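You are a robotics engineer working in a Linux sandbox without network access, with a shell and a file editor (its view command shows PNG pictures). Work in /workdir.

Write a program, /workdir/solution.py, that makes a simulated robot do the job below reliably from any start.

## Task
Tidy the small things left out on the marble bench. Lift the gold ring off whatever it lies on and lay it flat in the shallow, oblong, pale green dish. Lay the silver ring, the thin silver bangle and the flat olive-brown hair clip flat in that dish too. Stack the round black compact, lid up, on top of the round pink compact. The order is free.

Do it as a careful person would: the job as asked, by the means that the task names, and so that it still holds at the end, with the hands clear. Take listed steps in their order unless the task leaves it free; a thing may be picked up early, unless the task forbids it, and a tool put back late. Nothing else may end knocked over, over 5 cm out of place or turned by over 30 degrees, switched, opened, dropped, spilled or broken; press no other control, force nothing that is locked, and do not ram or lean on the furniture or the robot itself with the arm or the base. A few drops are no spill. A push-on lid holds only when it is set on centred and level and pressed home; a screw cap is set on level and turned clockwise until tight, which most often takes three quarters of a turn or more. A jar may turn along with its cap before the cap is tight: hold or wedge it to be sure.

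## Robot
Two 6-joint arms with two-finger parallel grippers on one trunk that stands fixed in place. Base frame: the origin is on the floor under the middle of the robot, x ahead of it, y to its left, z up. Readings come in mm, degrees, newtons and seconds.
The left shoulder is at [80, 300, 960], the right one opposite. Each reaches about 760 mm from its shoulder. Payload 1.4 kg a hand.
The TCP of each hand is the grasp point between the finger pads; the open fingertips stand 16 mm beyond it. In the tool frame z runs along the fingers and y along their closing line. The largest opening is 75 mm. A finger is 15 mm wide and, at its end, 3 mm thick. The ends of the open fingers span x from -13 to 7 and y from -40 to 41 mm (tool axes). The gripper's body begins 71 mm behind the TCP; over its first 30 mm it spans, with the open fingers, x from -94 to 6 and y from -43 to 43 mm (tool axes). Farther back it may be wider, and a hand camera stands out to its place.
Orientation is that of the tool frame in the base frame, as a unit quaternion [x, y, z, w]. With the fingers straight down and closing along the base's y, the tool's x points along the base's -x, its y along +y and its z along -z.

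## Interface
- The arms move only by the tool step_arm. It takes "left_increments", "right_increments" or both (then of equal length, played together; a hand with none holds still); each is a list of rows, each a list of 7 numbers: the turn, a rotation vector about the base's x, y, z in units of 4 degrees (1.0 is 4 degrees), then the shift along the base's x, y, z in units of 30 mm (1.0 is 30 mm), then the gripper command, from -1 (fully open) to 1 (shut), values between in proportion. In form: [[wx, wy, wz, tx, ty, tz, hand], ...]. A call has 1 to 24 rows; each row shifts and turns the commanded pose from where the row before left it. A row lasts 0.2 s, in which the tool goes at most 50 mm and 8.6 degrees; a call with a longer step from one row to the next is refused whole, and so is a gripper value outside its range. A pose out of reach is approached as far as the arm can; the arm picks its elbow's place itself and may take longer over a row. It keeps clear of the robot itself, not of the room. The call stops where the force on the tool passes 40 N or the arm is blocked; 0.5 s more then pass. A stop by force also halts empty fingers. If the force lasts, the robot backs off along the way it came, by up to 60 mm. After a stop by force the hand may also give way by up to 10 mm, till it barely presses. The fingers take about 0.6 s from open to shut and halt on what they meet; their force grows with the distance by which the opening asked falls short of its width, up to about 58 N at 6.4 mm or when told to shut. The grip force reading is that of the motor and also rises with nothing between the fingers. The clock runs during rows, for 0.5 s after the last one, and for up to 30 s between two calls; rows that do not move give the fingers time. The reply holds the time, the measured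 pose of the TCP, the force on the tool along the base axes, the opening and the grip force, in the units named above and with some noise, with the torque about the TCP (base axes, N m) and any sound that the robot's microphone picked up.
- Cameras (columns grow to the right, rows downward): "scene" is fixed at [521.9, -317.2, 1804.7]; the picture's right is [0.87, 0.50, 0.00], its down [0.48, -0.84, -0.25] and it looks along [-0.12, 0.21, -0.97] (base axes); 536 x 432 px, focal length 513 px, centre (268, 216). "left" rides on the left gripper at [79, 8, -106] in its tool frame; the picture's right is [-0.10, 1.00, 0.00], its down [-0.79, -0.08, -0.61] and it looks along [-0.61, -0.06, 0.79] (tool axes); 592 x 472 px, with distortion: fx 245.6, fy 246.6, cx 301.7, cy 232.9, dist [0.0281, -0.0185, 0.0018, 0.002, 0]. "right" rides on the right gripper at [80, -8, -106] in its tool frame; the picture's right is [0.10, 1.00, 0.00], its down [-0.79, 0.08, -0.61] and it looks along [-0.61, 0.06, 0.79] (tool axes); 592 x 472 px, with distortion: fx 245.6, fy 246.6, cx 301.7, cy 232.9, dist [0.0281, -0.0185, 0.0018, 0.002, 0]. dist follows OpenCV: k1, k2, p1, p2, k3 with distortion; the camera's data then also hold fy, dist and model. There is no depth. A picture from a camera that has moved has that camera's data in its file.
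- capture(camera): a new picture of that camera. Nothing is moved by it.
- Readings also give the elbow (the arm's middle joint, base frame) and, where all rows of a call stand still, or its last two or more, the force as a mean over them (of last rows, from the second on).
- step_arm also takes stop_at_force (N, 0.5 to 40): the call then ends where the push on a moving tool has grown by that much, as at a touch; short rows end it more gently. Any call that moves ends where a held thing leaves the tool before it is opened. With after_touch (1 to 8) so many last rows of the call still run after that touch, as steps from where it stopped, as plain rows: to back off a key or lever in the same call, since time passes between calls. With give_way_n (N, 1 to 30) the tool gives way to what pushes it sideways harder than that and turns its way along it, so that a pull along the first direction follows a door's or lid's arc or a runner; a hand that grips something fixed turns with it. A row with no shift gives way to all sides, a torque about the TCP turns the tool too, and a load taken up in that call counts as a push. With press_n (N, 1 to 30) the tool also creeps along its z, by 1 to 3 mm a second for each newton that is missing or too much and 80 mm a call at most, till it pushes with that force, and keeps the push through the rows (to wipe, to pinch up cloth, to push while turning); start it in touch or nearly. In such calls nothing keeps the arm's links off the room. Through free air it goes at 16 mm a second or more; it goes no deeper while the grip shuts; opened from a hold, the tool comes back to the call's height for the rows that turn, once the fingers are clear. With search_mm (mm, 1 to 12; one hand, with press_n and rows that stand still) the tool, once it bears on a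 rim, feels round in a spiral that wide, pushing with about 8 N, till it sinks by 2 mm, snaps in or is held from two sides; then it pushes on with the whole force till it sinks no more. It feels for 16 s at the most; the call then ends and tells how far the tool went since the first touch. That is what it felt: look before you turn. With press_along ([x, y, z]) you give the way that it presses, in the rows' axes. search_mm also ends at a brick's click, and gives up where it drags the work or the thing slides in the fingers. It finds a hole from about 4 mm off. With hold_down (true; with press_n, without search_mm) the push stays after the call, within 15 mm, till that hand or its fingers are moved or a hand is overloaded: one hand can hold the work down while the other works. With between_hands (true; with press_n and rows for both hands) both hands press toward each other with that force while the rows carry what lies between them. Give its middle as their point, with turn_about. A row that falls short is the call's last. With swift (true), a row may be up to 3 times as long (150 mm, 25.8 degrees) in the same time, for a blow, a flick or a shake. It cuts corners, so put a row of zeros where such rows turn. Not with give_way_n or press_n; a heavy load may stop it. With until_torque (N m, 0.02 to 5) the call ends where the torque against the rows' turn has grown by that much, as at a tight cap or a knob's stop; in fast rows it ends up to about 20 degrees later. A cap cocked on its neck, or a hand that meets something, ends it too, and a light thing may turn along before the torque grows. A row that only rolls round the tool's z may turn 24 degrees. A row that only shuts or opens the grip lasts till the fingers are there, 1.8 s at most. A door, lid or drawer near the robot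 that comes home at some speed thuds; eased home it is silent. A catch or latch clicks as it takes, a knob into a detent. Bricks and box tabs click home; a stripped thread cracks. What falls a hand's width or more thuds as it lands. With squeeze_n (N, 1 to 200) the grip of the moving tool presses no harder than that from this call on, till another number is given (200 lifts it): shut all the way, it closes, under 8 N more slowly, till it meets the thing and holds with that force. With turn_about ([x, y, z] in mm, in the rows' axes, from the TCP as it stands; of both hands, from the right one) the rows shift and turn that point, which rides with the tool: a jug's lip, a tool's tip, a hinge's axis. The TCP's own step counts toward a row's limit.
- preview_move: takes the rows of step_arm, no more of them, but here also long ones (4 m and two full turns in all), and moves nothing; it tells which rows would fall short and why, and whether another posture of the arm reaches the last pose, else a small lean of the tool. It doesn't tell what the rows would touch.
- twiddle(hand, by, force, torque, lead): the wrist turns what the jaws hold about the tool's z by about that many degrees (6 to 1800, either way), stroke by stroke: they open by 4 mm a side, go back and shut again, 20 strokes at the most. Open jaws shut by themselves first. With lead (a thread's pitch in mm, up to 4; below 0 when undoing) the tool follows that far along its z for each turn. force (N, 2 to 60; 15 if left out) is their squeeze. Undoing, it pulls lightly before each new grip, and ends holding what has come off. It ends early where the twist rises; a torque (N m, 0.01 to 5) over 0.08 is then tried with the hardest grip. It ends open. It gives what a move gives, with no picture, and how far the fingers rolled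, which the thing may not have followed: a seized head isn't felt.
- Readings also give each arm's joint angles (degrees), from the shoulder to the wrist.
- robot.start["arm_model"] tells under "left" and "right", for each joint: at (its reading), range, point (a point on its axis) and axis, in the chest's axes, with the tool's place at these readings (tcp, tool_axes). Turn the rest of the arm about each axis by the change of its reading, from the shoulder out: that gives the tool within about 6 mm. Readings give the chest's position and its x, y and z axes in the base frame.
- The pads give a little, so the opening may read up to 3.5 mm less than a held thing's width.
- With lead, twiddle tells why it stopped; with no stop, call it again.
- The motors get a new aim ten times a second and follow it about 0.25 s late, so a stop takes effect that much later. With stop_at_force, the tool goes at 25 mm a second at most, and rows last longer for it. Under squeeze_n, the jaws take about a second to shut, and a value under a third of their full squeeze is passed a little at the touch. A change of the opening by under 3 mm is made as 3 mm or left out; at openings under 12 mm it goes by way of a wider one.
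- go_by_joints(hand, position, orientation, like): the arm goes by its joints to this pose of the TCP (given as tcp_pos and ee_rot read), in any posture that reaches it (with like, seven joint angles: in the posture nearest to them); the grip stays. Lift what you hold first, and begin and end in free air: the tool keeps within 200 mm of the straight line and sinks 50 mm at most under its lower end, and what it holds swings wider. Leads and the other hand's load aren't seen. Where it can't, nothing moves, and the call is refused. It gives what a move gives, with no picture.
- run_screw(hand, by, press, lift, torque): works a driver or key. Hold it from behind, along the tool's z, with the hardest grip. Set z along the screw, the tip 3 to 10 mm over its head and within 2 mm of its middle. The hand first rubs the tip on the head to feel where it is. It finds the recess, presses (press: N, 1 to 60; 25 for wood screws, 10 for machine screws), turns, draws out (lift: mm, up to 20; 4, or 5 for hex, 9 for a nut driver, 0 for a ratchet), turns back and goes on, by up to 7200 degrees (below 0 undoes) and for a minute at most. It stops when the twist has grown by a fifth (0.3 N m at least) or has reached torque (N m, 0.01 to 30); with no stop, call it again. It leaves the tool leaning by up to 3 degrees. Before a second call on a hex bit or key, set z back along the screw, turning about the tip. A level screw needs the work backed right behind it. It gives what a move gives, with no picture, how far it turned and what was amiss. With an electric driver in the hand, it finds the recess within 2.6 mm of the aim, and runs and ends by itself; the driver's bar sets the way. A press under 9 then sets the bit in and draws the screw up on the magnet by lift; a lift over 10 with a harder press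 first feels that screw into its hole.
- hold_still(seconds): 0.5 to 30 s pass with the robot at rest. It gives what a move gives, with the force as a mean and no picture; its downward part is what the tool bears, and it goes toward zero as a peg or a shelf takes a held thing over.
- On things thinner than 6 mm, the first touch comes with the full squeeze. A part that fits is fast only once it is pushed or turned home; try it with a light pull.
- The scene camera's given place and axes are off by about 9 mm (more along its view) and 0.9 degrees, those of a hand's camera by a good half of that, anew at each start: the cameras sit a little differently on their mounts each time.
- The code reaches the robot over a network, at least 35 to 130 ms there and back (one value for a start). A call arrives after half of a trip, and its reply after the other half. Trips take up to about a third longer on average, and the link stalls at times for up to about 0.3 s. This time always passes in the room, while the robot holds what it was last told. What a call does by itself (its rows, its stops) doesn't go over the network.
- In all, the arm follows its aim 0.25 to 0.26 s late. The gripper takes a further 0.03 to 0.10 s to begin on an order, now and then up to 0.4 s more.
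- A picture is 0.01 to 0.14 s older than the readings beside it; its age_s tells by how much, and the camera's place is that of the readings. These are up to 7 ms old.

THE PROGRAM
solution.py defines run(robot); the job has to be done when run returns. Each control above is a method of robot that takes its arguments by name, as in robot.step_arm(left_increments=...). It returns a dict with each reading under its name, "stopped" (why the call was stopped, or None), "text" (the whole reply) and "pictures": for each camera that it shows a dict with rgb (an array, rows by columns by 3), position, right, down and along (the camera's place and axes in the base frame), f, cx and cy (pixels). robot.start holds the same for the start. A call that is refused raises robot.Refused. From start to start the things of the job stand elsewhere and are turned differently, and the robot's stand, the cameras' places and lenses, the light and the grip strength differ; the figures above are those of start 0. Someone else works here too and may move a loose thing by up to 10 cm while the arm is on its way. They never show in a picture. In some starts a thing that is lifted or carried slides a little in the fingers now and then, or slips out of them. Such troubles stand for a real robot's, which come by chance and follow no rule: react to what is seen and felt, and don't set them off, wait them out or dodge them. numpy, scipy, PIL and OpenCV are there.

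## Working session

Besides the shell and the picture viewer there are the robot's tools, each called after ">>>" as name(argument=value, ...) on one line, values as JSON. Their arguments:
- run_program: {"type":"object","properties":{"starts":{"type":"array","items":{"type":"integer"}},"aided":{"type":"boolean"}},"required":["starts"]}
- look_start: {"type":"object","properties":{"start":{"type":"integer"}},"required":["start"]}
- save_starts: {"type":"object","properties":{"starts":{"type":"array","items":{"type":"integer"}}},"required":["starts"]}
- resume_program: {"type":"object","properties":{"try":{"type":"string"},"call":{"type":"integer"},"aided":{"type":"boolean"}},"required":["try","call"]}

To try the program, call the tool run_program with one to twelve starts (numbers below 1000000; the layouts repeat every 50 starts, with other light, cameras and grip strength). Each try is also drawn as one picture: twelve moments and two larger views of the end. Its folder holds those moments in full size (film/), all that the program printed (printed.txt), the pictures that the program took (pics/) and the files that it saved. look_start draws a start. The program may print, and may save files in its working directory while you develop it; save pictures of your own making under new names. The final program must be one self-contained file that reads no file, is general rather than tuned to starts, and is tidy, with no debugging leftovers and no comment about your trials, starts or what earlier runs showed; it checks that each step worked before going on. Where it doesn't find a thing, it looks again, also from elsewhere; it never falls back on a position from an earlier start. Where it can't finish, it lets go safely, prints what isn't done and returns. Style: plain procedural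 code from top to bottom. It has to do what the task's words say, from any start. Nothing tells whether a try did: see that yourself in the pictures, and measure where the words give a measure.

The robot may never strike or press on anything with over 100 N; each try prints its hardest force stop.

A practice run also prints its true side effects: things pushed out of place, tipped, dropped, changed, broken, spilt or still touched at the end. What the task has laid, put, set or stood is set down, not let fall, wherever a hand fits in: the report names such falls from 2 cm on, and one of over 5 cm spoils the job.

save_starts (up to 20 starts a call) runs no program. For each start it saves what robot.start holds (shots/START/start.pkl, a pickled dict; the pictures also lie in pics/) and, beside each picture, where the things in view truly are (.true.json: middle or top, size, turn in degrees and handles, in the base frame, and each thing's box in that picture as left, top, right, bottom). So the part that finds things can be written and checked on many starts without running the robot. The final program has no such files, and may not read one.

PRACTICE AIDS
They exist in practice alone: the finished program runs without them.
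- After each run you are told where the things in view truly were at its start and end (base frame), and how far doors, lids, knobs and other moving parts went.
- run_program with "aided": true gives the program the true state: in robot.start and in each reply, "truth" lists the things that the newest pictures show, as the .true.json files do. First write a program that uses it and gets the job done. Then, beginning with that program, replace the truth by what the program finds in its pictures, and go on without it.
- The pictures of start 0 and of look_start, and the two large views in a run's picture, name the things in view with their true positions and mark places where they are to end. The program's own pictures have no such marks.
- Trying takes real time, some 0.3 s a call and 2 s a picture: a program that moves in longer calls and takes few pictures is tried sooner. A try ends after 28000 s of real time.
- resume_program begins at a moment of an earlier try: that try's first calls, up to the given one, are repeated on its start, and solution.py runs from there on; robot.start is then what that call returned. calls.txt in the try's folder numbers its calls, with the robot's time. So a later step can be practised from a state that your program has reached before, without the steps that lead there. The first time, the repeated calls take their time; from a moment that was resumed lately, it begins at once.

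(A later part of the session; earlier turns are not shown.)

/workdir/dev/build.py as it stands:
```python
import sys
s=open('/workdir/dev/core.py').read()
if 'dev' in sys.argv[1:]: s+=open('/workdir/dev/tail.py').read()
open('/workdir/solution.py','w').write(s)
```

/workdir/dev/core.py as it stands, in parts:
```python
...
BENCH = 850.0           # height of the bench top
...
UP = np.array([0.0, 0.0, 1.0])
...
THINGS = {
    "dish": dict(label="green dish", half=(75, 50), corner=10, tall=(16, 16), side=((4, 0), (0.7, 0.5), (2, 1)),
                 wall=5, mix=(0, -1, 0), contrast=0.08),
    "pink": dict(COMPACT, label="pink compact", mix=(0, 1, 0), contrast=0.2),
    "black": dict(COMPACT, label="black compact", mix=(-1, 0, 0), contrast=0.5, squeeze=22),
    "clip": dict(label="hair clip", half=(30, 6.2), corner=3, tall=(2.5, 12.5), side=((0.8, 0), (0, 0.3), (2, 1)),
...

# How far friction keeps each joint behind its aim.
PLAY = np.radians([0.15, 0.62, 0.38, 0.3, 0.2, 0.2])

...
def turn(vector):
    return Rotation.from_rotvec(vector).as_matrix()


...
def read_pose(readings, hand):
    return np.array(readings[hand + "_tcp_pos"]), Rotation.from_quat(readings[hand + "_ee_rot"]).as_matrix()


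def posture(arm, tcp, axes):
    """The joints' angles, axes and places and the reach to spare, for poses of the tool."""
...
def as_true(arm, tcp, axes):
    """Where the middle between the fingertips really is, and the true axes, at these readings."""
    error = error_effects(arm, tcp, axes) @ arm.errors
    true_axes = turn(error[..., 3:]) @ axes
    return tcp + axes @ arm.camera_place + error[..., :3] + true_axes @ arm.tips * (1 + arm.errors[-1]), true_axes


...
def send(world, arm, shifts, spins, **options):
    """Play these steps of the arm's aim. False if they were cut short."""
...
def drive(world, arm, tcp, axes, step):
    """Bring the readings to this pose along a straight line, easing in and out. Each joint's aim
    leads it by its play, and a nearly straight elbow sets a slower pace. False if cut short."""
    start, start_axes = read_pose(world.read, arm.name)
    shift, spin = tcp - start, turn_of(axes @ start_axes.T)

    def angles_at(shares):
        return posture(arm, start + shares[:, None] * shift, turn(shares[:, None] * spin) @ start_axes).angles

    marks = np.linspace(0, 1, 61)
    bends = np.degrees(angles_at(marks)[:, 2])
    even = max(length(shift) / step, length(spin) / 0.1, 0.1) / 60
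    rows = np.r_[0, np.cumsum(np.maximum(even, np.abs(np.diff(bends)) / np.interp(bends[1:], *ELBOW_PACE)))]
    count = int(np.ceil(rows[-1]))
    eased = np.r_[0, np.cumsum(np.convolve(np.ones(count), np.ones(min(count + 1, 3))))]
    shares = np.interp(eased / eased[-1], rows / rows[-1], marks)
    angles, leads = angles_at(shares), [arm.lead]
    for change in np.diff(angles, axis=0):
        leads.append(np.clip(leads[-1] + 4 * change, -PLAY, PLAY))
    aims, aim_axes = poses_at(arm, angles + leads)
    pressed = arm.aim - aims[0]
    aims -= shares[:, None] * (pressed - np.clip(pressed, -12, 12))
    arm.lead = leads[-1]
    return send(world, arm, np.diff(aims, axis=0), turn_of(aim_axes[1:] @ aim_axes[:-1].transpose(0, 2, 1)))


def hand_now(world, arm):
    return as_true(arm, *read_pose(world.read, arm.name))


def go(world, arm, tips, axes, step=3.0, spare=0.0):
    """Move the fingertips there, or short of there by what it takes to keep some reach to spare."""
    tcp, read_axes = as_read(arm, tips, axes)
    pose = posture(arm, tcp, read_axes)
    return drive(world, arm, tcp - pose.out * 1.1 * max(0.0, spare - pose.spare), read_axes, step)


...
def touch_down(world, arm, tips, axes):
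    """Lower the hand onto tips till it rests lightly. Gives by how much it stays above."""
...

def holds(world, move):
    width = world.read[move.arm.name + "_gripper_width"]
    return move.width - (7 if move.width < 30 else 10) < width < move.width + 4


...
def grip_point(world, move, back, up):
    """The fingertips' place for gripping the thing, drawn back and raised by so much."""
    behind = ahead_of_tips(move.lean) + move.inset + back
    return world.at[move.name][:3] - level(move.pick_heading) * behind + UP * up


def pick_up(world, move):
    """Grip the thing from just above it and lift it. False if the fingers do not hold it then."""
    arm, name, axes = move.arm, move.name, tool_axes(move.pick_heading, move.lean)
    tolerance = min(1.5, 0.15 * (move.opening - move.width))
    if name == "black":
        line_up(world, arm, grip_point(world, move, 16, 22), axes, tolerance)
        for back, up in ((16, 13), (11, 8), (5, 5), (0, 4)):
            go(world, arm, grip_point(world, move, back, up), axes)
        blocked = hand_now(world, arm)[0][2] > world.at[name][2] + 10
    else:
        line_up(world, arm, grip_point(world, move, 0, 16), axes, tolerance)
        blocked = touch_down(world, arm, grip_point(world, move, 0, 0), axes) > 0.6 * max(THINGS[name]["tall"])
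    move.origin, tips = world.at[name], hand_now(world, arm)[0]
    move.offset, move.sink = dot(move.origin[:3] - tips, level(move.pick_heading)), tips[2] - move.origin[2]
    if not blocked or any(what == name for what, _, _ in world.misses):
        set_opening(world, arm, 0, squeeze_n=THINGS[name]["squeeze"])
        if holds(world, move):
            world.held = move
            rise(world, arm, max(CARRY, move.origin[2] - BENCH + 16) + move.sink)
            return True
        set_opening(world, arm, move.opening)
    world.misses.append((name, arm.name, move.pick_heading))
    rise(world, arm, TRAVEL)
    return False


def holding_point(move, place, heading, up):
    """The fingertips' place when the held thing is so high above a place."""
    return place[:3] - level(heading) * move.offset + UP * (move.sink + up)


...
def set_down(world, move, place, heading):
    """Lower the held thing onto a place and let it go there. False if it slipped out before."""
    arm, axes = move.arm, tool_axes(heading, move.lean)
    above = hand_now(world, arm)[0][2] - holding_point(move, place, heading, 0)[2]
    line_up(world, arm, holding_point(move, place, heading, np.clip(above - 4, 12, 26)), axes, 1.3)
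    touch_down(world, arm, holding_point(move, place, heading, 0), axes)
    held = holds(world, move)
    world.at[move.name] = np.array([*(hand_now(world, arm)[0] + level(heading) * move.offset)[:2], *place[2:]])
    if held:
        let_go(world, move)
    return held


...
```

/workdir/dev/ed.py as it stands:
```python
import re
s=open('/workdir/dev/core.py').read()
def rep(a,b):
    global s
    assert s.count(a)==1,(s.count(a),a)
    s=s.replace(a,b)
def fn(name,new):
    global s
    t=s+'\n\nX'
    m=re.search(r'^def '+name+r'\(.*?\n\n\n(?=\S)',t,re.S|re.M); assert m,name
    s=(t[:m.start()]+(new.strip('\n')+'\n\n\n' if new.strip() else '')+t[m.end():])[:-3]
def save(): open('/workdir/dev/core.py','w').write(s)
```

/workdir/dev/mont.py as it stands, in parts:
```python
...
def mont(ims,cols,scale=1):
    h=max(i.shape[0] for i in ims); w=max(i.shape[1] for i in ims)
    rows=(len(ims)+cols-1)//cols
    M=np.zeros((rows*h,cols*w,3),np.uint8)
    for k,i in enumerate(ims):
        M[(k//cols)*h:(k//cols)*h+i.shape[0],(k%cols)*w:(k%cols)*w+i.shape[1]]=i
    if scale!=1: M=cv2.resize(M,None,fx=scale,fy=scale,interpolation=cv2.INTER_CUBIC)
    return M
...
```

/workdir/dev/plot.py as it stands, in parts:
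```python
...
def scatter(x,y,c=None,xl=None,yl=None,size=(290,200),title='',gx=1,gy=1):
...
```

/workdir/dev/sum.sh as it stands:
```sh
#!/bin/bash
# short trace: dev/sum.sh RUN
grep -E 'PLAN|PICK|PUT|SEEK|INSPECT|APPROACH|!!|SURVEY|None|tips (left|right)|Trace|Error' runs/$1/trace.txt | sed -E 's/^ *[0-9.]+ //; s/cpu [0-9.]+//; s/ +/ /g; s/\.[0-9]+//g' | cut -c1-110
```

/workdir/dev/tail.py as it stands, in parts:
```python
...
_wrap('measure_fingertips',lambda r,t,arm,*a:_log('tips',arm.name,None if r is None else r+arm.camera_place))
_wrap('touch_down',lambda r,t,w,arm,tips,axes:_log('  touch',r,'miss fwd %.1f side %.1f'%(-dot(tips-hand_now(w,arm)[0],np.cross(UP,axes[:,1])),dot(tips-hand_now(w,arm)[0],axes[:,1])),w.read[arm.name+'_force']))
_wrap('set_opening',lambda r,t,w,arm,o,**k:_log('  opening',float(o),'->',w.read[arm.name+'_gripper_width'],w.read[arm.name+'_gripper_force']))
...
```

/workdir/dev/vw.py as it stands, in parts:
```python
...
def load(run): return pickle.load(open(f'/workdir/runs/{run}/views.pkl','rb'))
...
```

View /workdir/runs/014_start0/film.png

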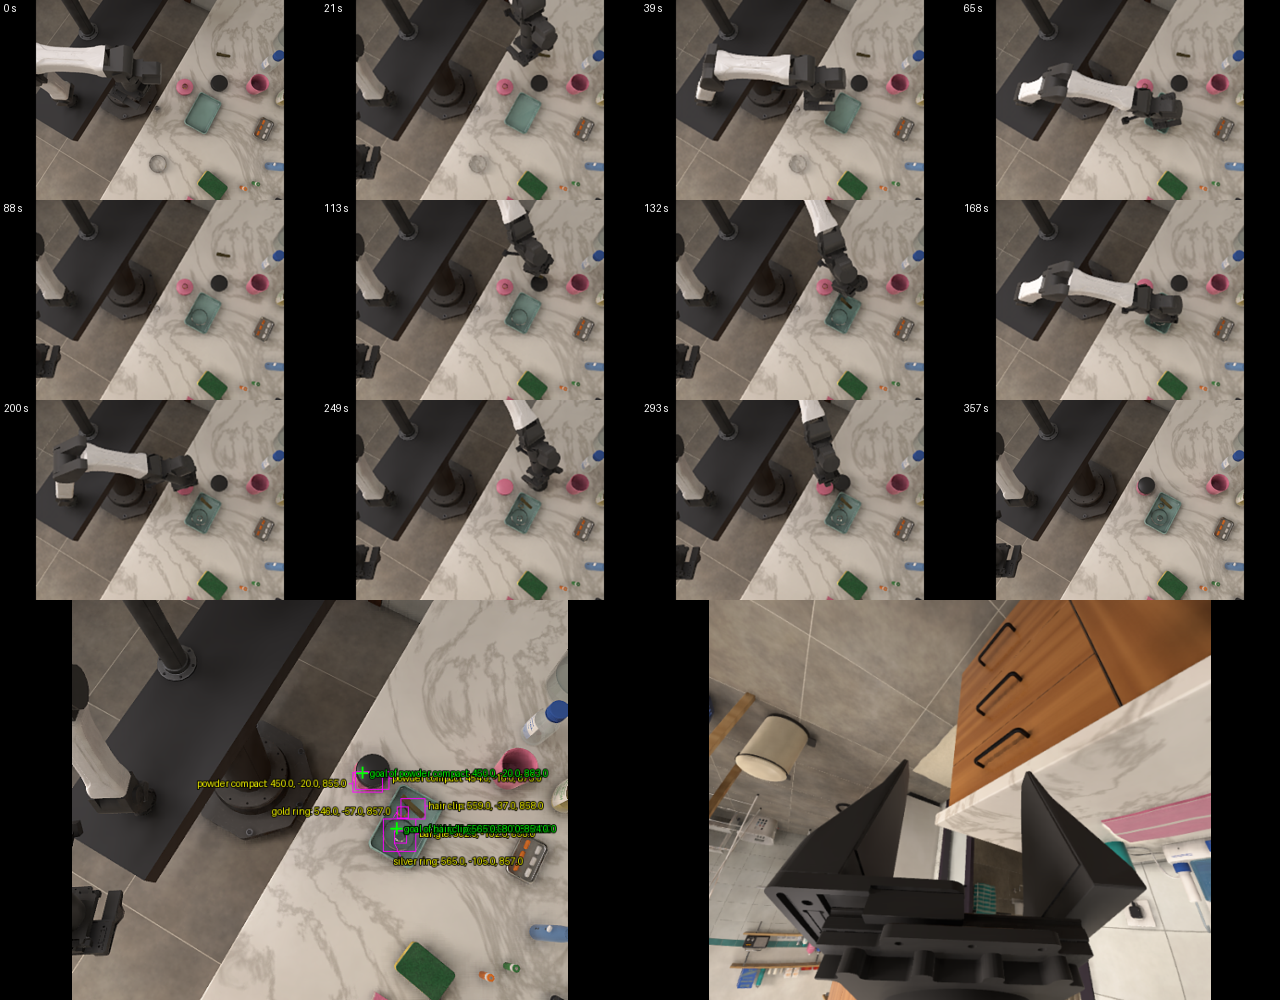

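```bash
cd /workdir; cp dev/core.py bak/core4.py; for s in 0 1 2 3 5 6; do echo == $s; bash dev/sum.sh 014_start$s | grep -v -E 'PICK .* True|PUT .* True|tips '; done; grep -n -A45 'PLAN black' runs/014_start0/trace.txt | cut -c1-150 | tail -52
```

```text
== 0
c3 find silver v0 None ALL
c3 SURVEY done: [] missing ['silver'] 
c16 PLAN bangle right cost 3 lean 33 w 66 in 0 pick -4 place [576 -93 854 40d] h 40 
c45 PLAN clip left cost 8 lean 43 w 12 in 0 pick 381 place [573 -24 854 -194d] h -14 
c76 PLAN silver right cost 1 lean 33 w 23 in 0 pick 24 place [579 -93 854 22d] h 22 
c107 PLAN gold right cost 16 lean 40 w 22 in 0 pick 36 place [557 -45 854 72d] h 72 
c136 PLAN black left cost 1 lean 37 w 70 in 0 pick -23 place [463 -9 868 -37d] h -37 
c156 !! stopped in row 7 (left hand): the held thing left the tool; the commanded pose is now the measured one
c157 PUT black False
c162 SEEK black [576 75 850 0d]
c162 PLAN black left cost 1 lean 37 w 70 in 0 pick -24 place [463 -8 868 -37d] h -37 
c176 !! stopped in row 7 (left hand): the held thing left the tool; the commanded pose is now the measured one
c177 PUT black False
c182 SEEK black [517 44 850 0d]
c182 PLAN black right cost 3 lean 37 w 70 in 0 pick 67 place [463 -9 868 36d] h 36 
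c217 INSPECT done: ['bangle', 'clip', 'silver', 'gold', 'black'] missing []
== 1
c3 SURVEY done: [] missing [] 
c16 PLAN bangle right cost 3 lean 33 w 66 in 0 pick 2 place [553 -87 854 41d] h 41 
c47 PLAN clip left cost 9 lean 43 w 12 in 0 pick 300 place [550 -18 854 -195d] h -15 
c79 PLAN silver right cost 1 lean 28 w 23 in 0 pick 16 place [550 -89 854 23d] h 23 
c110 PLAN gold right cost 12 lean 37 w 22 in 0 pick 38 place [535 -38 854 74d] h 74 
c139 PLAN black left cost 0 lean 28 w 70 in 0 pick -8 place [442 -4 868 -39d] h -39 
c148 find black v22 None near [523 234 850 0d]
c148 APPROACH failed black
c153 SEEK black [575 224 850 0d]
c153 PLAN black left cost 1 lean 33 w 70 in 0 pick -8 place [442 -4 868 -39d] h -39 
c189 INSPECT done: ['bangle', 'clip', 'silver', 'gold', 'black'] missing []
== 2
c3 SURVEY done: [] missing [] 
c16 PLAN bangle right cost 1 lean 28 w 66 in 0 pick 16 place [527 -67 854 44d] h 44 
c47 PLAN clip right cost 5 lean 43 w 12 in 0 pick 53 place [532 6 854 3d] h 3 
c79 PLAN silver right cost 0 lean 28 w 23 in 0 pick 25 place [530 -68 854 26d] h 26 
c109 PLAN gold right cost 4 lean 40 w 22 in 0 pick 42 place [546 -17 854 60d] h 60 
c142 PLAN black left cost 0 lean 22 w 70 in 0 pick -13 place [412 21 868 -38d] h -38 
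c179 INSPECT done: ['bangle', 'clip', 'silver', 'gold', 'black'] missing []
== 3
c5 SURVEY done: [] missing [] 
c18 PLAN bangle right cost 3 lean 37 w 66 in 0 pick 20 place [564 -71 854 42d] h 42 
c33 !! stopped in row 5 (right hand): the held thing left the tool; the commanded pose is now the measured one
c33 PUT bangle False
c38 SEEK bangle [466 -148 850 0d]
c38 PLAN bangle right cost 3 lean 37 w 66 in 0 pick 20 place [562 -72 854 42d] h 42 
c68 PLAN clip left cost 7 lean 43 w 12 in 0 pick 413 place [559 -1 854 -181d] h -1 
c99 PLAN silver right cost 1 lean 37 w 23 in 0 pick 9 place [569 -68 854 24d] h 24 
c131 PLAN gold right cost 14 lean 43 w 22 in 0 pick 39 place [589 -26 854 57d] h 57 
c163 PLAN black left cost 1 lean 37 w 70 in 0 pick -14 place [451 11 868 -36d] h -36 
c201 INSPECT done: ['bangle', 'clip', 'silver', 'gold', 'black'] missing []
== 5
c3 SURVEY done: [] missing [] 
c16 PLAN bangle right cost 3 lean 37 w 66 in 0 pick -2 place [569 -47 854 35d] h 35 
c46 PLAN clip left cost 17 lean 43 w 60 in 0 pick 714 place [570 8 854 -330d] h -60 
c83 PLAN silver right cost 1 lean 37 w 23 in 0 pick 32 place [568 -48 854 26d] h 26 
c114 PLAN gold left cost 9 lean 43 w 22 in 0 pick -34 place [551 23 854 -74d] h -74 
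c144 PLAN black left cost 0 lean 22 w 70 in 0 pick -7 place [454 36 868 -34d] h -34 
c178 INSPECT done: ['bangle', 'clip', 'silver', 'gold', 'black'] missing []
== 6
c5 SURVEY done: [] missing [] 
c18 PLAN bangle right cost 3 lean 43 w 66 in 0 pick 9 place [564 -5 854 48d] h 48 
c48 PLAN clip left cost 4 lean 33 w 12 in 0 pick 5 place [565 68 854 -7d] h -7 
c80 PLAN silver right cost 2 lean 43 w 23 in 0 pick 23 place [570 -5 854 30d] h 30 
c111 PLAN gold left cost 6 lean 33 w 22 in 0 pick -29 place [537 40 854 -11d] h -11 
c141 PLAN black left cost 0 lean 22 w 70 in 0 pick -8 place [447 83 868 -29d] h -29 
c175 INSPECT done: ['bangle', 'clip', 'silver', 'gold', 'black'] missing []
229-294.2 c179     go z 70.0 elb 82 miss fwd -0.9 side 0.2 up 0.3 F [-0.8, 2.1, -2.4]
230-296.4 c180     go z 125.0 elb 52 miss fwd 10.1 side -0.5 up -3.8 F [-6.1, 3.8, -3.7]
231-297.5 c182 look 26 l fit 0.83 n 12 tips [424.6 16.9 977.9] roll 0.1 scale 0.007 cpu 0.24
232-297.5 c182   find pink v26 [463.4 -9.4 850.0 0d] (0.87,1.00,0.93) d [0.2 -0.7]
233-297.5 c182   find black v26 [517.3 44.3 850.0 0d] (0.74,1.00,1.00) ALL
234-297.5 c182 SEEK black [517.3 44.3 850.0 0d]
235:297.5 c182 PLAN black right cost 3.62 lean 37 w 70 in 0.00 pick 67 place [463.4 -9.4 868.0 36d] h 36  cpu 0.08
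236-309.6 c185     go z 70.0 elb 61 miss fwd -1.1 side -0.1 up -1.3 F [-6.0, -3.4, -2.2]
237-310.7 c187 look 27 r fit 0.78 n 15 tips [506.0 34.5 920.9] roll -0.1 scale -0.006 cpu 0.15
238-310.7 c187   find black v27 [517.2 44.4 850.0 0d] (0.76,1.00,1.00) d [-0.1 0.1]
239-312.8 c188     go z 27.0 elb 69 miss fwd -0.0 side 0.5 up -0.2 F [0.2, 0.1, 2.3]
240-313.9 c190 look 28 r fit 0.81 n 16 tips [509.8 29.5 876.9] roll -0.3 scale -0.002 cpu 0.14
241-313.9 c190   find black v28 [517.6 43.8 850.0 0d] (0.69,1.00,1.00) d [0.3 -0.7]
242-315.5 c191     go z 22.0 elb 69 miss fwd -0.1 side -0.7 up 0.7 F [-1.2, -1.0, 1.3]
243-317.1 c192     go z 13.0 elb 70 miss fwd -1.1 side -0.5 up -0.1 F [-1.2, 0.6, 1.3]
244-318.9 c193     go z 8.0 elb 70 miss fwd 0.4 side 1.0 up -1.5 F [2.3, 0.6, 0.3]
245-320.5 c194     go z 5.0 elb 68 miss fwd 1.0 side 0.1 up 0.4 F [-4.6, -3.2, -0.7]
246-322.1 c195     go z 4.0 elb 67 miss fwd 1.5 side -0.4 up 0.6 F [-4.1, -3.6, -0.5]
247-323.3 c196   opening 0.00 -> 69.10 17.50
248-325.3 c197     go z 37.4 elb 60 miss fwd 1.1 side -1.5 up 8.0 F [-5.2, -2.8, -3.5]
249-326.8 c198     go z 37.4 elb 58 miss fwd -1.7 side 0.2 up -3.7 F [-0.9, -0.6, -1.7]
250-326.8 c198 PICK black True 69.10 z 41.11
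251-326.8 c198       T[504, 33, 893] y-72 tilt1 T[450, -20, 855] y-90 tilt0
252-329.7 c199     go z 37.4 elb 96 miss fwd 0.0 side -1.0 up -0.3 F [3.6, 1.7, -0.2]
253-329.7 c199   carry True w 69.10 T[451, -20, 890] y-103 tilt1 T[450, -20, 855] y-90 tilt0
254-330.8 c201 look 29 r fit 0.89 n 17 tips [460.5 -11.3 887.5] roll -0.4 scale -0.001 cpu 0.12
255-330.8 c201   find pink v29 [463.1 -9.0 850.0 0d] (0.89,1.00,1.00) d [-0.3 0.4]
256-332.6 c202     go z 28.7 elb 98 miss fwd 0.8 side 1.6 up -1.2 F [-0.4, 1.2, 1.3]
257-334.0 c203     go z 25.2 elb 98 miss fwd 0.8 side -1.1 up 1.1 F [0.9, 0.3, 1.7]
258-335.4 c204     go z 20.6 elb 98 miss fwd -0.9 side 1.4 up -0.2 F [0.7, 1.4, 2.0]
259-336.8 c205     go z 17.3 elb 99 miss fwd -4.7 side 0.0 up -3.1 F [3.8, 2.9, 3.3]
260-338.4 c206   touch -0.85 miss fwd -4.8 side -1.0 [1.1, -0.6, 0.7]
261-339.4 c207   opening 78.10 -> 74.90 0.00
262-341.6 c208     go z 46.0 elb 98 miss fwd 1.3 side -0.4 up 0.5 F [0.7, 0.5, -3.0]
263-343.6 c209     go z 90.6 elb 98 miss fwd 1.1 side -0.2 up -0.2 F [0.8, 0.2, -2.1]
264-343.6 c209 PUT black True
265-343.6 c209       T[454, -16, 873] y-103 tilt0 T[450, -20, 855] y-90 tilt0
266-344.7 c211 look 30 r fit 0.85 n 18 tips [437.2 -26.9 941.2] roll -0.1 scale -0.002 cpu 0.16
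267-344.7 c211   find pink v30 [463.1 -9.3 850.0 0d] (0.65,1.00,1.00) d [0.0 -0.3]
268-344.7 c211   find black v30 [467.7 -5.0 868.0 0d] (0.89,1.00,1.00) d [1.3 0.3]
269-347.6 c212     go z 95.0 elb 53 miss fwd 27.4 side -0.0 up -2.2 F [-5.5, -3.2, -0.7]
270-348.6 c214 look 31 r fit 0.89 n 19 tips [531.7 -87.5 948.0] roll 0.1 scale -0.000 cpu 0.19
271-348.6 c214   find dish v31 [579.0 -70.1 850.0 90d] (0.94,1.00,1.00) d [0.0 -3.2]
272-348.6 c214   find clip v31 [573.4 -25.8 854.0 -194d] (0.98,1.00,1.00) d [-1.6 0.1]
273-348.6 c214   find bangle v31 [574.4 -91.2 854.0 0d] (0.64,1.00,1.00) d [-0.9 0.0]
274-348.6 c214   find gold v31 [559.7 -46.4 854.0 0d] (0.96,1.00,1.00) d [-0.6 -0.2]
275-348.6 c214   find silver v31 [578.7 -93.2 854.0 0d] (0.67,1.00,1.00) d [-0.4 -0.2]
276-350.9 c215     go z 95.0 elb 59 miss fwd 1.0 side 1.0 up 1.8 F [-2.5, -2.6, -1.3]
277-352.0 c217 look 32 r fit 0.85 n 20 tips [443.5 -25.0 943.0] roll -0.1 scale -0.004 cpu 0.17
278-352.0 c217   find pink v32 [462.3 -9.8 850.0 0d] (0.64,1.00,1.00) d [-0.8 -0.4]
279-352.0 c217   find black v32 [467.4 -5.1 868.0 0d] (0.84,1.00,1.00) d [-0.3 -0.1]
280-352.0 c217 INSPECT done: ['bangle', 'clip', 'silver', 'gold', 'black'] missing []
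```

```bash
cd /workdir; awk '$2 ~ /^c(14[6-9]|15[0-7]|16[89]|17[0-7])$/' runs/014_start0/trace.txt | cut -c1-150; awk '$2 ~ /^c(2[89]|3[0-4])$/' runs/014_start3/trace.txt | cut -c1-150; python3 - <<'E'
import sys; sys.path.insert(0,'dev')
from lib import *
D=load('014_start0')
for i in (155,175):
    n,k,r,T=D['calls'][i]; print(n,np.round(np.array(list(k.values())[0])[:,3:6]*30,1).tolist()); print([ (t['centre'],t.get('tilt')) for t in T if t['name']=='powder compact']); print(r['text'][:300])
E
```

```text
241.1 c146     go z 22.0 elb 76 miss fwd 1.3 side 1.1 up 3.0 F [-1.8, 0.6, 0.9]
242.5 c147     go z 22.0 elb 76 miss fwd 0.1 side -1.2 up 0.2 F [-1.6, 1.1, -1.0]
243.5 c148     go z 22.0 elb 76 miss fwd -0.1 side 1.2 up 0.1 F [2.6, -1.1, -0.3]
244.5 c149     go z 22.0 elb 76 miss fwd -1.8 side -1.1 up -0.6 F [3.1, -1.9, -0.7]
245.5 c150     go z 22.0 elb 76 miss fwd 3.5 side 1.2 up 2.8 F [-0.9, 0.7, -0.9]
247.1 c151     go z 13.0 elb 77 miss fwd -2.9 side -0.7 up -6.5 F [0.0, 0.1, 2.3]
248.9 c152     go z 8.0 elb 76 miss fwd -0.1 side 0.8 up 0.8 F [-3.9, 0.8, 0.4]
250.5 c153     go z 5.0 elb 74 miss fwd 3.1 side -1.9 up 1.9 F [-4.5, 2.2, 0.7]
252.1 c154     go z 4.0 elb 71 miss fwd -1.9 side 1.2 up 0.2 F [-7.2, 3.3, -0.9]
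253.4 c155   opening 0.00 -> 68.40 17.30
253.4 c156 !! stopped in row 7 (left hand): the held thing left the tool; the commanded pose is now the measured one []
256.0 c156     go z 37.8 elb 66 miss fwd 1.1 side 0.4 up 6.0 F [0.0, 0.6, -0.3]
258.4 c157     go z 37.8 elb 65 miss fwd 0.1 side 0.9 up 0.4 F [0.8, -0.7, -1.0]
258.4 c157 PICK black True 10.60 z 37.35
258.4 c157       T[562, 62, 855] y-72 tilt0 T[450, -20, 855] y-90 tilt0
258.4 c157   carry False w 10.60 T[562, 62, 855] y-72 tilt0 T[450, -20, 855] y-90 tilt0
258.4 c157 PUT black False
258.4 c157       T[562, 62, 855] y-72 tilt0 T[450, -20, 855] y-90 tilt0
271.4 c168 look 25 l fit 0.82 n 11 tips [558.4 82.0 879.0] roll -0.1 scale 0.003 cpu 0.13
271.4 c168   find black v25 [576.4 75.0 850.0 0d] (0.78,1.00,1.00) d [0.8 -0.3]
274.1 c169     go z 13.0 elb 79 miss fwd 0.3 side -1.3 up -1.1 F [2.1, -2.6, 2.4]
275.7 c170     go z 8.0 elb 77 miss fwd 1.6 side 1.1 up 1.1 F [-5.5, 2.8, -1.0]
277.3 c171     go z 5.0 elb 75 miss fwd -0.5 side -0.5 up 0.4 F [-5.7, 2.5, -1.1]
278.7 c172     go z 4.0 elb 72 miss fwd -1.5 side 0.4 up -0.5 F [-7.5, 4.1, -1.0]
280.8 c173   opening 0.00 -> 68.40 17.00
283.8 c174     go z 38.5 elb 68 miss fwd 5.0 side 2.2 up 4.3 F [7.9, -4.2, -0.8]
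283.8 c174 PICK black True 68.40 z 34.20
283.8 c174       T[558, 62, 884] y-72 tilt1 T[450, -20, 855] y-90 tilt0
284.8 c175     go z 38.5 elb 67 miss fwd -0.7 side -0.9 up 0.4 F [3.9, -1.8, -2.0]
284.8 c176 !! stopped in row 7 (left hand): the held thing left the tool; the commanded pose is now the measured one []
287.4 c176     go z 38.5 elb 81 miss fwd -1.1 side -2.9 up -0.6 F [-5.3, 3.8, -0.6]
291.2 c177     go z 38.5 elb 88 miss fwd 1.3 side 1.8 up 2.4 F [5.6, -5.0, -0.6]
291.2 c177   carry False w 0.00 T[503, 32, 855] y-72 tilt0 T[450, -20, 855] y-90 tilt0
291.2 c177 PUT black False
291.2 c177       T[503, 32, 855] y-72 tilt0 T[450, -20, 855] y-90 tilt0
 53.9 c28     go z -0.8 elb 119 miss fwd -0.1 side -0.5 up -1.8 F [-0.7, -0.5, 3.0]
 55.3 c29     go z -2.5 elb 119 miss fwd -0.4 side 0.7 up -3.3 F [-2.2, 0.6, 5.7]
 56.1 c30   touch 0.99 miss fwd -0.4 side 1.1 [-2.6, -1.3, 1.7]
 57.6 c31   opening 0.00 -> 64.80 10.10
 59.6 c32     go z 35.0 elb 115 miss fwd 0.7 side 0.0 up 0.7 F [-0.5, -0.3, -3.2]
 59.6 c32 PICK bangle True 64.80 z 34.33
 59.6 c32       T[445, -139, 887] y-149 tilt0
 59.6 c33 !! stopped in row 5 (right hand): the held thing left the tool; the commanded pose is now the measured one []
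 62.3 c33     go z 35.0 elb 104 miss fwd 27.9 side -0.4 up -0.3 F [1.4, 0.3, 2.8]
 62.3 c33   carry False w 36.00 T[463, -131, 854] y-157 tilt0
 62.3 c33 PUT bangle False
 62.3 c33       T[463, -131, 854] y-157 tilt0
 63.9 c34     go z 52.0 elb 101 miss fwd 0.5 side 1.1 up 0.8 F [-2.6, -0.4, -4.3]
step_arm [[0.7, -0.3, 6.8], [1.0, -0.5, 11.6], [-0.1, 0.0, 6.7], [-0.1, 0.0, 6.7], [-0.1, 0.0, 6.7], [-0.0, 0.0, 4.5], [-0.0, 0.0, 2.2]]
[([562.0, 62.0, 855.0], 0), ([450.0, -20.0, 855.0], 0)]
t: 256.0
left_tcp_pos: [567.3, 64.2, 894.3]
left_ee_rot: [0.192, 0.933, -0.07, 0.295]
left_force: [0.0, 0.6, -0.3]
left_torque: [0.02, 0.03, 0.01]
left_gripper_width: 46.8
left_gripper_force: 0.0
left_joint angles: [24.8, 44.9, 0.0, 66.0, 33.8, 90.0, 1.6]
left_elbow: [246.9, 213.0, 1147.1]
right_tcp
step_arm [[-5.2, -3.5, -3.6], [-7.6, -5.4, -0.0], [-11.3, -8.0, -0.0], [-11.3, -8.0, -0.0], [-11.3, -8.0, -0.0], [-7.5, -5.2, -0.0], [-3.7, -2.6, -0.0]]
[([501.0, 27.0, 865.0], 16), ([450.0, -20.0, 855.0], 0)]
t: 287.4
left_tcp_pos: [506.5, 24.3, 901.3]
left_ee_rot: [0.248, 0.918, -0.088, 0.295]
left_force: [-5.3, 3.8, -0.6]
left_torque: [-0.02, -0.05, -0.05]
left_gripper_width: 61.4
left_gripper_force: 0.1
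left_joint angles: [31.5, 35.4, 0.0, 80.6, 28.1, 89.9, 1.3]
left_elbow: [207.1, 209.0, 1175.1]
righ
```

```bash
cd /workdir; python3 - <<'E'
import json,glob
f=sorted(glob.glob('shots/0/pics/*scene*.true.json')+glob.glob('shots/0/*scene*.true.json'))[0]
T=json.load(open(f))
for t in (T if isinstance(T,list) else T.get('things',T)):
    if any(k in json.dumps(t) for k in('goal','compact','ring','dish','bangle','clip')): print(json.dumps(t)[:330])
E
for s in 1 2 3 5 6; do grep -B7 -A3 'PUT black True' runs/014_start$s/trace.txt | grep -E 'go z [12]|touch|T\[' | cut -c12-110; echo; done
```

```text
{"name": "gold ring", "centre": [450.0, -20.0, 871.0], "size": [22.0, 21.0, 6.0], "yaw": -90.0, "tilt": 0, "foot_top_z": [868.0, 874.0], "box": [316, 181, 328, 192]}
{"name": "jewellery dish", "top": [565.0, -80.0, 854.0], "size": [130.0, 80.0], "yaw": -90.0}
{"name": "silver ring", "centre": [394.0, -155.0, 853.0], "size": [23.0, 22.0, 7.0], "yaw": 171.0, "tilt": 0, "foot_top_z": [850.0, 857.0], "box": [255, 229, 268, 241]}
{"name": "bangle", "centre": [505.0, -343.0, 854.0], "size": [66.0, 63.0, 9.0], "yaw": -126.0, "tilt": 0, "foot_top_z": [850.0, 859.0], "box": [245, 335, 282, 373]}
{"name": "hair clip", "centre": [527.0, 191.0, 854.0], "size": [60.0, 13.0, 9.0], "yaw": -160.0, "tilt": 0, "foot_top_z": [850.0, 859.0], "box": [390, 114, 420, 124]}
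{"name": "powder compact", "centre": [567.0, 65.0, 855.0], "size": [70.0, 68.0, 11.0], "yaw": -70.0, "tilt": 0, "foot_top_z": [850.0, 861.0], "box": [377, 173, 407, 198]}
{"name": "powder compact", "centre": [450.0, -20.0, 855.0], "size": [70.0, 68.0, 11.0], "yaw": -90.0, "tilt": 0, "foot_top_z": [850.0, 861.0], "box": [303, 189, 337, 207]}
{"name": "compact lid", "centre": [450.0, -20.0, 865.0], "handles": [[415.0, -20.0, 865.0]], "moves": "turns", "axis": [0.0, 1.0, 0.0], "pivot": [485.0, -20.0, 861.0], "now": -0.0, "shut_open": [0.0, 115.0], "box": [303, 170, 340, 205]}
{"name": "hair clip jaw", "centre": [525.0, 190.0, 857.0], "handles": [[503.0, 182.0, 862.0]], "moves": "turns", "axis": [0.34, -0.94, 0.0], "pivot": [514.0, 186.0, 857.0], "now": -0.0, "shut_open": [0.0, 28.0], "box": [391, 112, 420, 123]}
{"name": "jewellery dish", "centre": [565.0, -80.0, 858.0], "size": [150.0, 100.0, 16.0], "yaw": -90.0, "tilt": 0, "foot_top_z": [850.0, 866.0], "box": [320, 199, 401, 290]}
{"name": "compact lid", "centre": [567.0, 65.0, 865.0], "handles": [[534.0, 53.0, 865.0]], "moves": "turns", "axis": [-0.34, 0.94, 0.0], "pivot": [600.0, 77.0, 861.0], "now": -0.0, "shut_open": [0.0, 115.0], "box": [378, 162, 415, 197]}
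    go z 23.1 elb 83 miss fwd 0.4 side 0.4 up -0.0 F [-0.2, 0.1, 2.5]
    go z 19.6 elb 84 miss fwd -3.7 side 0.0 up -1.5 F [4.6, -3.3, 4.8]
    go z 17.6 elb 84 miss fwd -3.6 side -1.1 up -3.0 F [-0.4, 0.7, 2.0]
  touch -0.67 miss fwd -3.6 side -1.1 [-1.8, 1.2, -0.3]
      T[452, -22, 873] y-175 tilt0 T[450, -19, 855] y-90 tilt0

    go z 23.9 elb 95 miss fwd 0.1 side -1.2 up -2.5 F [-0.2, -2.3, 4.2]
    go z 22.9 elb 95 miss fwd -0.4 side 1.1 up -2.2 F [-0.1, 0.8, 5.0]
    go z 21.6 elb 95 miss fwd -0.5 side -0.8 up -3.3 F [-2.4, 0.7, 4.5]
  touch 3.39 miss fwd 1.0 side -0.7 [-6.0, 4.9, -0.9]
      T[399, 32, 873] y13 tilt0 T[403, 31, 855] y-89 tilt0

    go z 25.8 elb 99 miss fwd 0.2 side -1.2 up 2.5 F [-4.9, 1.6, 0.0]
    go z 19.8 elb 99 miss fwd 0.6 side -0.1 up -1.1 F [1.1, -0.7, 0.4]
    go z 17.4 elb 99 miss fwd -3.0 side 0.4 up -3.5 F [-4.4, 3.3, 0.2]
  touch -0.56 miss fwd -3.1 side 0.4 [-3.1, 2.9, 0.8]
      T[453, 29, 873] y-141 tilt0 T[451, 30, 855] y-90 tilt0

    go z 27.3 elb 74 miss fwd 1.4 side 1.0 up 2.8 F [0.5, -0.4, 0.7]
    go z 21.1 elb 75 miss fwd -1.2 side -1.4 up -1.2 F [-1.9, -0.3, 0.9]
    go z 18.8 elb 75 miss fwd -1.5 side 0.8 up -3.1 F [1.6, 0.1, 2.0]
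  touch 0.26 miss fwd -1.6 side 0.7 [0.5, 0.3, 1.2]
      T[452, 27, 873] y-94 tilt0 T[451, 29, 855] y-90 tilt0

    go z 26.6 elb 90 miss fwd 0.6 side -1.4 up 1.5 F [-3.1, 1.3, -0.6]
    go z 21.6 elb 90 miss fwd -1.7 side -0.3 up -1.3 F [-0.5, 0.8, 1.5]
    go z 19.4 elb 90 miss fwd -1.4 side -0.1 up -3.0 F [1.1, -0.6, 3.2]
  touch 0.01 miss fwd -1.2 side 0.7 [-1.0, 0.8, 0.6]
      T[452, 78, 873] y-121 tilt0 T[451, 80, 855] y-90 tilt0
```

```bash
cd /workdir; cat dev/j3.py; cat dev/plot.py | head -20
```

```text
from j1 import *
from scipy.optimize import least_squares
def angs(arm,tcp,axes):
    p=posture(arm,tcp,axes); (_,_),(side,sh),(_,el),(_,kn),(across,wr),(along,_)=p.joints
    e=lambda v:np.arctan2(v[...,2],dot(v,p.out))
    a,b,c=e(el-sh),e(kn-el),e(wr-kn)
    return np.degrees(np.stack([np.arctan2(p.out[...,1],p.out[...,0]),a,b-a,c-b,np.arcsin(dot(along,side)),p.roll],-1))
def data(run,h,N=260):
    D=load(run); arm=SimpleNamespace(**D['arms'][h]); cmd=read_pose(D['start'],h); out=[]; prev=None
    for i,(n,k,r,T) in enumerate(D['calls'][:N]):
        if n!='step_arm' or h+'_increments' not in k: continue
        inc=np.array(k[h+'_increments']); c0=cmd
        for row in inc: cmd=(cmd[0]+row[3:6]*30,turn(np.radians(row[:3]*4))@cmd[1])
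        rd=read_pose(r,h)
        if r['stopped'] or 'out of reach' in r['text']: break
        J=np.array(r[h+'_joint angles']); j=np.array([-J[1],-J[3],-J[4]])
        tips=as_true(arm,*rd)[0]
        out.append(dict(i=i+1,c=cmd,j=j,rd=rd,z=tips[2]-BENCH,move=length(cmd[0]-c0[0]),F=r[h+'_force'][2]))
    return arm,out
if __name__=='__main__':
  ims=[]
  for run,h in [('009_start1','left'),('009_start1','right'),('009_start2','left'),('009_start2','right'),('009_start3','right'),('009_start4','left'),('009_start4','right'),('009_start5','right'),('009_start19','left')]:
    arm,S=data(run,h)
    if len(S)<20: continue
    CP=np.array([s['c'][0] for s in S]); CA=np.array([s['c'][1] for s in S]); Jr=np.array([s['j'] for s in S])
    R=angs(arm,np.array([s['rd'][0] for s in S]),np.array([s['rd'][1] for s in S]))[:,1:4]; Jr=Jr+np.median(R-Jr,0)
    free=np.array([s['z']>8 and s['move']>1 for s in S])[1:]
    def pred(p):
        C=angs(arm,CP+p[6:9],CA)[:,1:4]
        return np.clip(Jr[:-1],C[1:]-p[0:3]-p[3:6],C[1:]-p[0:3]+p[3:6]),C
    def zerr(q):
        f=lambda j:(arm.upper*np.sin(np.radians(j[:,0]))+arm.fore*np.sin(np.radians(j[:,0]+j[:,1]))+200*np.sin(np.radians(j.sum(1))))
        return f(q)-f(Jr[1:])
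    res=least_squares(lambda p:np.r_[(pred(p)[0]-Jr[1:])[free].ravel(),p[6:9]*.1],[0,0,0,.8,.6,.4,0,0,0],loss='soft_l1',f_scale=.2)
    q,C=pred(res.x); naive=Jr[:-1]+np.diff(C,axis=0)
    print(run,h,len(S),np.round(res.x,2),'z err model',np.round(np.percentile(np.abs(zerr(q))[free],[50,80,95]),1),'naive',np.round(np.percentile(np.abs(zerr(naive))[free],[50,80,95]),1))
    for j in range(3): ims.append(scatter(np.arcsinh(np.diff(Jr[:,j])/0.3)[free],(C-Jr)[1:,j][free],Jr[1:,1][free],(-6,6),(-2.5,2.5),title=f'{run} {h[0]} j{j+1}',gx=2,size=(240,160)))
  cv2.imwrite('v/a.png',mont(ims,6))
import numpy as np, cv2
def scatter(x,y,c=None,xl=None,yl=None,size=(290,200),title='',gx=1,gy=1):
    x,y=np.asarray(x,float),np.asarray(y,float); xl=xl or (x.min(),x.max()); yl=yl or (y.min(),y.max())
    im=np.full((size[1],size[0],3),255,np.uint8)
    X=lambda v:int((v-xl[0])/(xl[1]-xl[0]+1e-9)*(size[0]-1)); Y=lambda v:int((yl[1]-v)/(yl[1]-yl[0]+1e-9)*(size[1]-1))
    for g in np.arange(np.ceil(xl[0]/gx)*gx,xl[1],gx): cv2.line(im,(X(g),0),(X(g),size[1]),(150,)*3 if abs(g)<1e-9 else (225,)*3)
    for g in np.arange(np.ceil(yl[0]/gy)*gy,yl[1],gy): cv2.line(im,(0,Y(g)),(size[0],Y(g)),(150,)*3 if abs(g)<1e-9 else (225,)*3)
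    if c is None: cols=[(200,0,0)]*len(x)
    else:
        c=np.asarray(c,float); cols=cv2.applyColorMap(np.uint8(255*(c-c.min())/(np.ptp(c)+1e-9))[:,None],cv2.COLORMAP_JET)[:,0].tolist()
    for a,b,k in zip(x,y,cols):
        if np.isfinite(a) and np.isfinite(b): cv2.circle(im,(X(a),Y(np.clip(b,*yl))),2,k,-1)
    cv2.putText(im,title,(3,13),0,.42,(0,0,0)); cv2.rectangle(im,(0,0),(size[0]-1,size[1]-1),(0,0,0)); return im
```

```bash
cd /workdir; cat > dev/j4.py <<'E'
from lib import *
from plot import scatter
runs=sys.argv[1:]; rows=[]
for run in runs:
  D=load(run)
  for h in('left','right'):
    arm=SimpleNamespace(**D['arms'][h]); cmd=read_pose(D['start'],h); C=[];R=[];ok=[]
    for i,(n,k,r,T) in enumerate(D['calls']):
        if n!='step_arm' or h+'_increments' not in k: continue
        for row in np.array(k[h+'_increments']): cmd=(cmd[0]+row[3:6]*30,turn(np.radians(row[:3]*4))@cmd[1])
        rd=read_pose(r,h)
        if r['stopped'] or 'out of reach' in r['text']: break
        C.append(np.degrees(posture(arm,*cmd).angles)); R.append(np.degrees(posture(arm,*rd).angles)); ok.append(as_true(arm,*rd)[0][2]>BENCH+24)
    C,R,ok=np.array(C),np.array(R),np.array(ok); off=C-R; dR=np.diff(R,axis=0)
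    for i in range(1,len(C)):
        if ok[i]: rows.append((dR[i-1],off[i]-np.median(off,0),R[i,2],runs.index(run)))
dR=np.array([r[0] for r in rows]); off=np.array([r[1] for r in rows]); el=np.array([r[2] for r in rows]); k=np.array([r[3] for r in rows])
ims=[scatter(np.arcsinh(dR[:,j]/0.1),off[:,j],k,(-6,6),(-1.2,1.2) if j in(1,2,3) else(-.6,.6),title=f'j{j}',gx=1,gy=.2,size=(480,300)) for j in range(6)]
cv2.imwrite('v/a.png',mont(ims,3))
E
python3 dev/j4.py 014_start{1,2,5,6}
```

```text
(no output)
```

View /workdir/v/a.png

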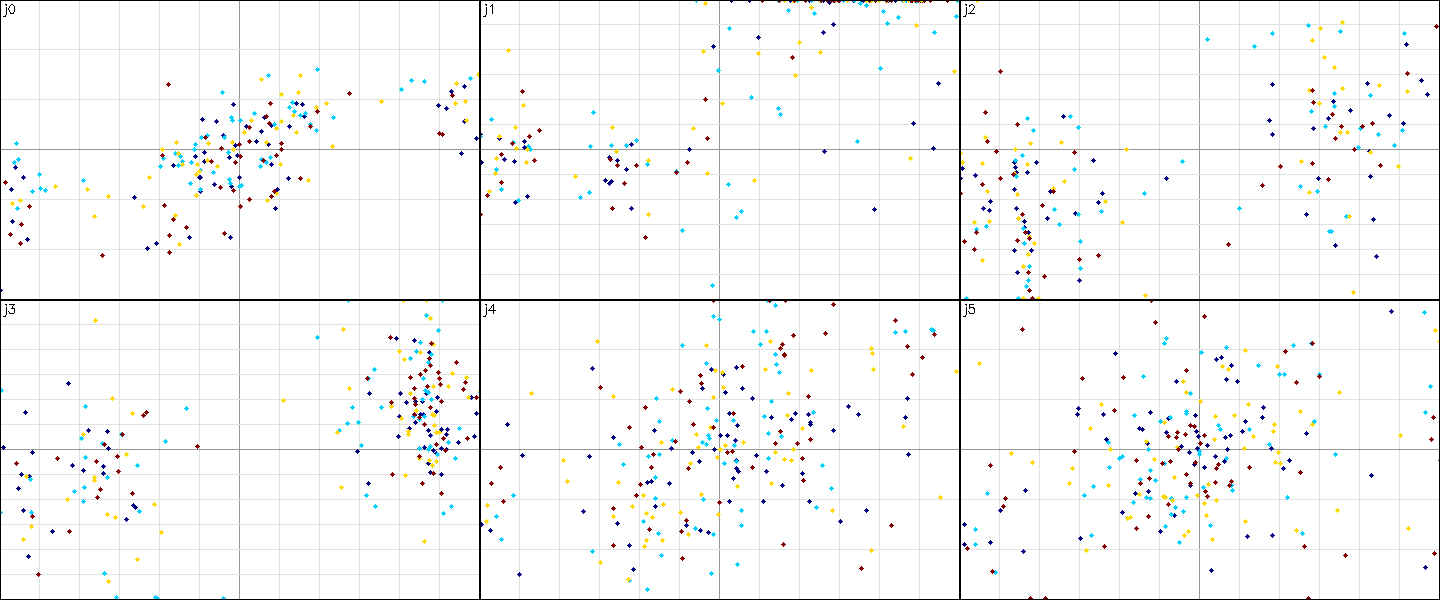

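```bash
cd /workdir; cat > dev/j5.py <<'E'
from lib import *
from scipy.optimize import least_squares
runs=sys.argv[1:]; S=[]
for run in runs:
  D=load(run)
  for h in('left','right'):
    arm=SimpleNamespace(**D['arms'][h]); cmd=read_pose(D['start'],h); C=[];R=[];ok=[]
    for i,(n,k,r,T) in enumerate(D['calls']):
        if n!='step_arm' or h+'_increments' not in k: continue
        for row in np.array(k[h+'_increments']): cmd=(cmd[0]+row[3:6]*30,turn(np.radians(row[:3]*4))@cmd[1])
        rd=read_pose(r,h)
        if r['stopped'] or 'out of reach' in r['text']: break
        C.append(np.degrees(posture(arm,*cmd).angles)); R.append(np.degrees(posture(arm,*rd).angles)); z=as_true(arm,*rd)[0][2]-BENCH
        ok.append(z>8 and not(z<24 and r[h+'_gripper_force']>5) and not (15<z<23 and abs(r[h+'_gripper_width']-35)<2))
    S.append((np.array(C),np.array(R),np.array(ok)))
def res(j,P,s,kind):
    out=[]
    for C,R,ok in S:
        d=np.diff(R[:,j]); l=[0]
        for x in d: l.append(P*np.sign(x)-(P*np.sign(x)-l[-1])*np.exp(-abs(x)/s) if kind else np.clip(l[-1]+x*P/s,-P,P))
        e=np.diff(C[:,j]-R[:,j])-np.diff(l); m=ok[1:]&ok[:-1]&(np.abs(np.diff(R,axis=0)).max(1)<8); out.append(e[m])
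    return np.concatenate(out)
for j in range(6):
  for kind in(0,1):
    f=least_squares(lambda p:res(j,*p,kind),[.3,.3],bounds=([0,.01],[2,5]),loss='soft_l1',f_scale=.1)
    print(j,kind,np.round(f.x,2),'rms %.3f'%np.sqrt(np.mean(f.fun**2)),len(f.fun),'now %.3f'%np.sqrt(np.mean(res(j,np.degrees(PLAY[j]),np.degrees(PLAY[j])/4,0)**2)),'none %.3f'%np.sqrt(np.mean(res(j,0,1,0)**2)))
E
python3 dev/j5.py 014_start{0,1,2,3,5,6} 013_start{1,4}
```

```text
0 0 [0.11 0.12] rms 0.113 233 now 0.157 none 0.171
0 1 [0.14 0.15] rms 0.114 233 now 0.157 none 0.171
1 0 [0.61 0.08] rms 0.528 233 now 0.536 none 0.726
1 1 [0.63 0.1 ] rms 0.517 233 now 0.536 none 0.726
2 0 [0.3  0.09] rms 0.513 233 now 0.530 none 0.650
2 1 [0.3  0.07] rms 0.513 233 now 0.530 none 0.650
3 0 [0.19 0.04] rms 0.455 233 now 0.472 none 0.500
3 1 [0.19 0.01] rms 0.454 233 now 0.472 none 0.500
4 0 [0.11 0.08] rms 0.251 233 now 0.292 none 0.278
4 1 [0.11 0.09] rms 0.251 233 now 0.292 none 0.278
5 0 [0.1  0.07] rms 0.225 233 now 0.265 none 0.251
5 1 [0.1  0.07] rms 0.225 233 now 0.265 none 0.251
```

```bash
cd /workdir; cat > dev/p.py <<'E'
from ed import *
rep('''# How far friction keeps each joint behind its aim.
PLAY = np.radians([0.15, 0.62, 0.38, 0.3, 0.2, 0.2])''','''# How far friction keeps each joint behind its aim, and the turn over which that builds up.
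PLAY = np.radians([0.12, 0.6, 0.3, 0.2, 0.1, 0.1])
PLAY_ONSET = np.radians(0.12)''')
rep("leads[-1] + 4 * change","leads[-1] + PLAY * change / PLAY_ONSET")
fn('holds','''def holds(world, move):
    width, force = (world.read[move.arm.name + reading] for reading in ("_gripper_width", "_gripper_force"))
    return force > 3 and move.width - (7 if move.width < 30 else 10) < width < move.width + 4
''')
fn('touch_down','''def touch_down(world, arm, tips, axes, feel):
    """Lower the hand onto tips, or till it rests lightly on something. If it is to feel for the surface,
    it goes on below tips till it does. Gives by how much it stays above."""
    height, pressed = hand_now(world, arm)[0][2], 0.0
    for _ in range(14):
        above = height - tips[2]
        step = np.clip(0.55 * above, 3.5 if feel else min(above, 4), 9)
        if (above < 1 and not feel) or not go(world, arm, np.array([*tips[:2], height - step]), axes):
            break
        sunk = height - hand_now(world, arm)[0][2]
        height, pressed = height - sunk, pressed + step - sunk if sunk < 0.5 * step else 0.0
        if pressed > (2.5 if above - sunk < 2.5 else 5 if above - sunk < 5 else 10):
            send(world, arm, UP[None] * min(pressed, 12), np.zeros((1, 3)))
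            break
    return hand_now(world, arm)[0][2] - tips[2]
''')
rep('''        blocked = touch_down(world, arm, grip_point(world, move, 0, 0), axes) > 0.6 * max(THINGS[name]["tall"])''',
'''        above = touch_down(world, arm, grip_point(world, move, 0, 0), axes, feel=True)
        blocked = above > 0.6 * max(THINGS[name]["tall"])''')
rep("holding_point(move, place, heading, 0), axes)\n    held","holding_point(move, place, heading, 0), axes, feel=False)\n    held")
save()
E
cd dev; python3 p.py; cd ..; sed -i 's/lambda r,t,w,arm,tips,axes:_log/lambda r,t,w,arm,tips,axes,feel:_log/' dev/tail.py; python3 dev/build.py dev; awk '$2 ~ /^c(15[5-9]|16[0-9]|17[0-3])$/' runs/014_start2/trace.txt | cut -c7-130
```

```text
c155     go z 4.0 elb 92 miss fwd 0.3 side -0.1 up -0.3 F [-8.6, 1.7, -1.0]
c156   opening 0.00 -> 68.50 20.20
c157     go z 38.3 elb 88 miss fwd 3.2 side 0.4 up 5.1 F [0.2, -0.2, -3.1]
c157 PICK black True 68.50 z 33.18
c157       T[501, 202, 883] y33 tilt1 T[402, 31, 855] y-89 tilt0
c158     go z 38.3 elb 87 miss fwd -0.1 side -0.4 up -0.9 F [-1.4, 0.4, -3.0]
c159     go z 38.3 elb 93 miss fwd 0.1 side -1.6 up -1.3 F [3.7, -0.6, 0.6]
c160     go z 38.3 elb 92 miss fwd -2.3 side 0.1 up 0.5 F [-2.9, 3.6, -1.3]
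c160   carry True w 67.60 T[402, 30, 883] y13 tilt5 T[402, 31, 855] y-89 tilt0
c162 look 23 l fit 0.83 n 5 tips [413.4 22.9 886.2] roll 0.2 scale 0.002 cpu 0.12
c162   find pink v23 [414.7 22.6 850.0 0d] (0.65,1.00,1.00) d [2.0 0.7]
c163     go z 28.6 elb 94 miss fwd 0.9 side -0.6 up -0.4 F [3.0, -3.1, 2.0]
c164     go z 25.3 elb 95 miss fwd 0.2 side 1.1 up -2.1 F [3.2, -1.8, 4.2]
c165     go z 23.9 elb 95 miss fwd 0.1 side -1.2 up -2.5 F [-0.2, -2.3, 4.2]
c166     go z 22.9 elb 95 miss fwd -0.4 side 1.1 up -2.2 F [-0.1, 0.8, 5.0]
c167     go z 21.6 elb 95 miss fwd -0.5 side -0.8 up -3.3 F [-2.4, 0.7, 4.5]
c168   touch 3.39 miss fwd 1.0 side -0.7 [-6.0, 4.9, -0.9]
c169   opening 77.00 -> 75.00 0.00
c170     go z 51.6 elb 93 miss fwd -2.8 side 0.9 up -0.1 F [1.4, -0.5, -1.6]
c171     go z 96.7 elb 90 miss fwd -0.6 side 0.2 up -2.6 F [-0.3, 0.0, -2.1]
c171 PUT black True
c171       T[399, 32, 873] y13 tilt0 T[403, 31, 855] y-89 tilt0
c173 look 24 l fit 0.81 n 6 tips [389.4 41.3 949.2] roll 0.1 scale 0.004 cpu 0.14
c173   find pink v24 [415.3 22.7 850.0 0d] (0.55,1.00,1.00) d [0.7 0.1]
c173   find black v24 [412.1 23.2 868.0 0d] (0.90,1.00,1.00) d [-2.2 -0.6]
```

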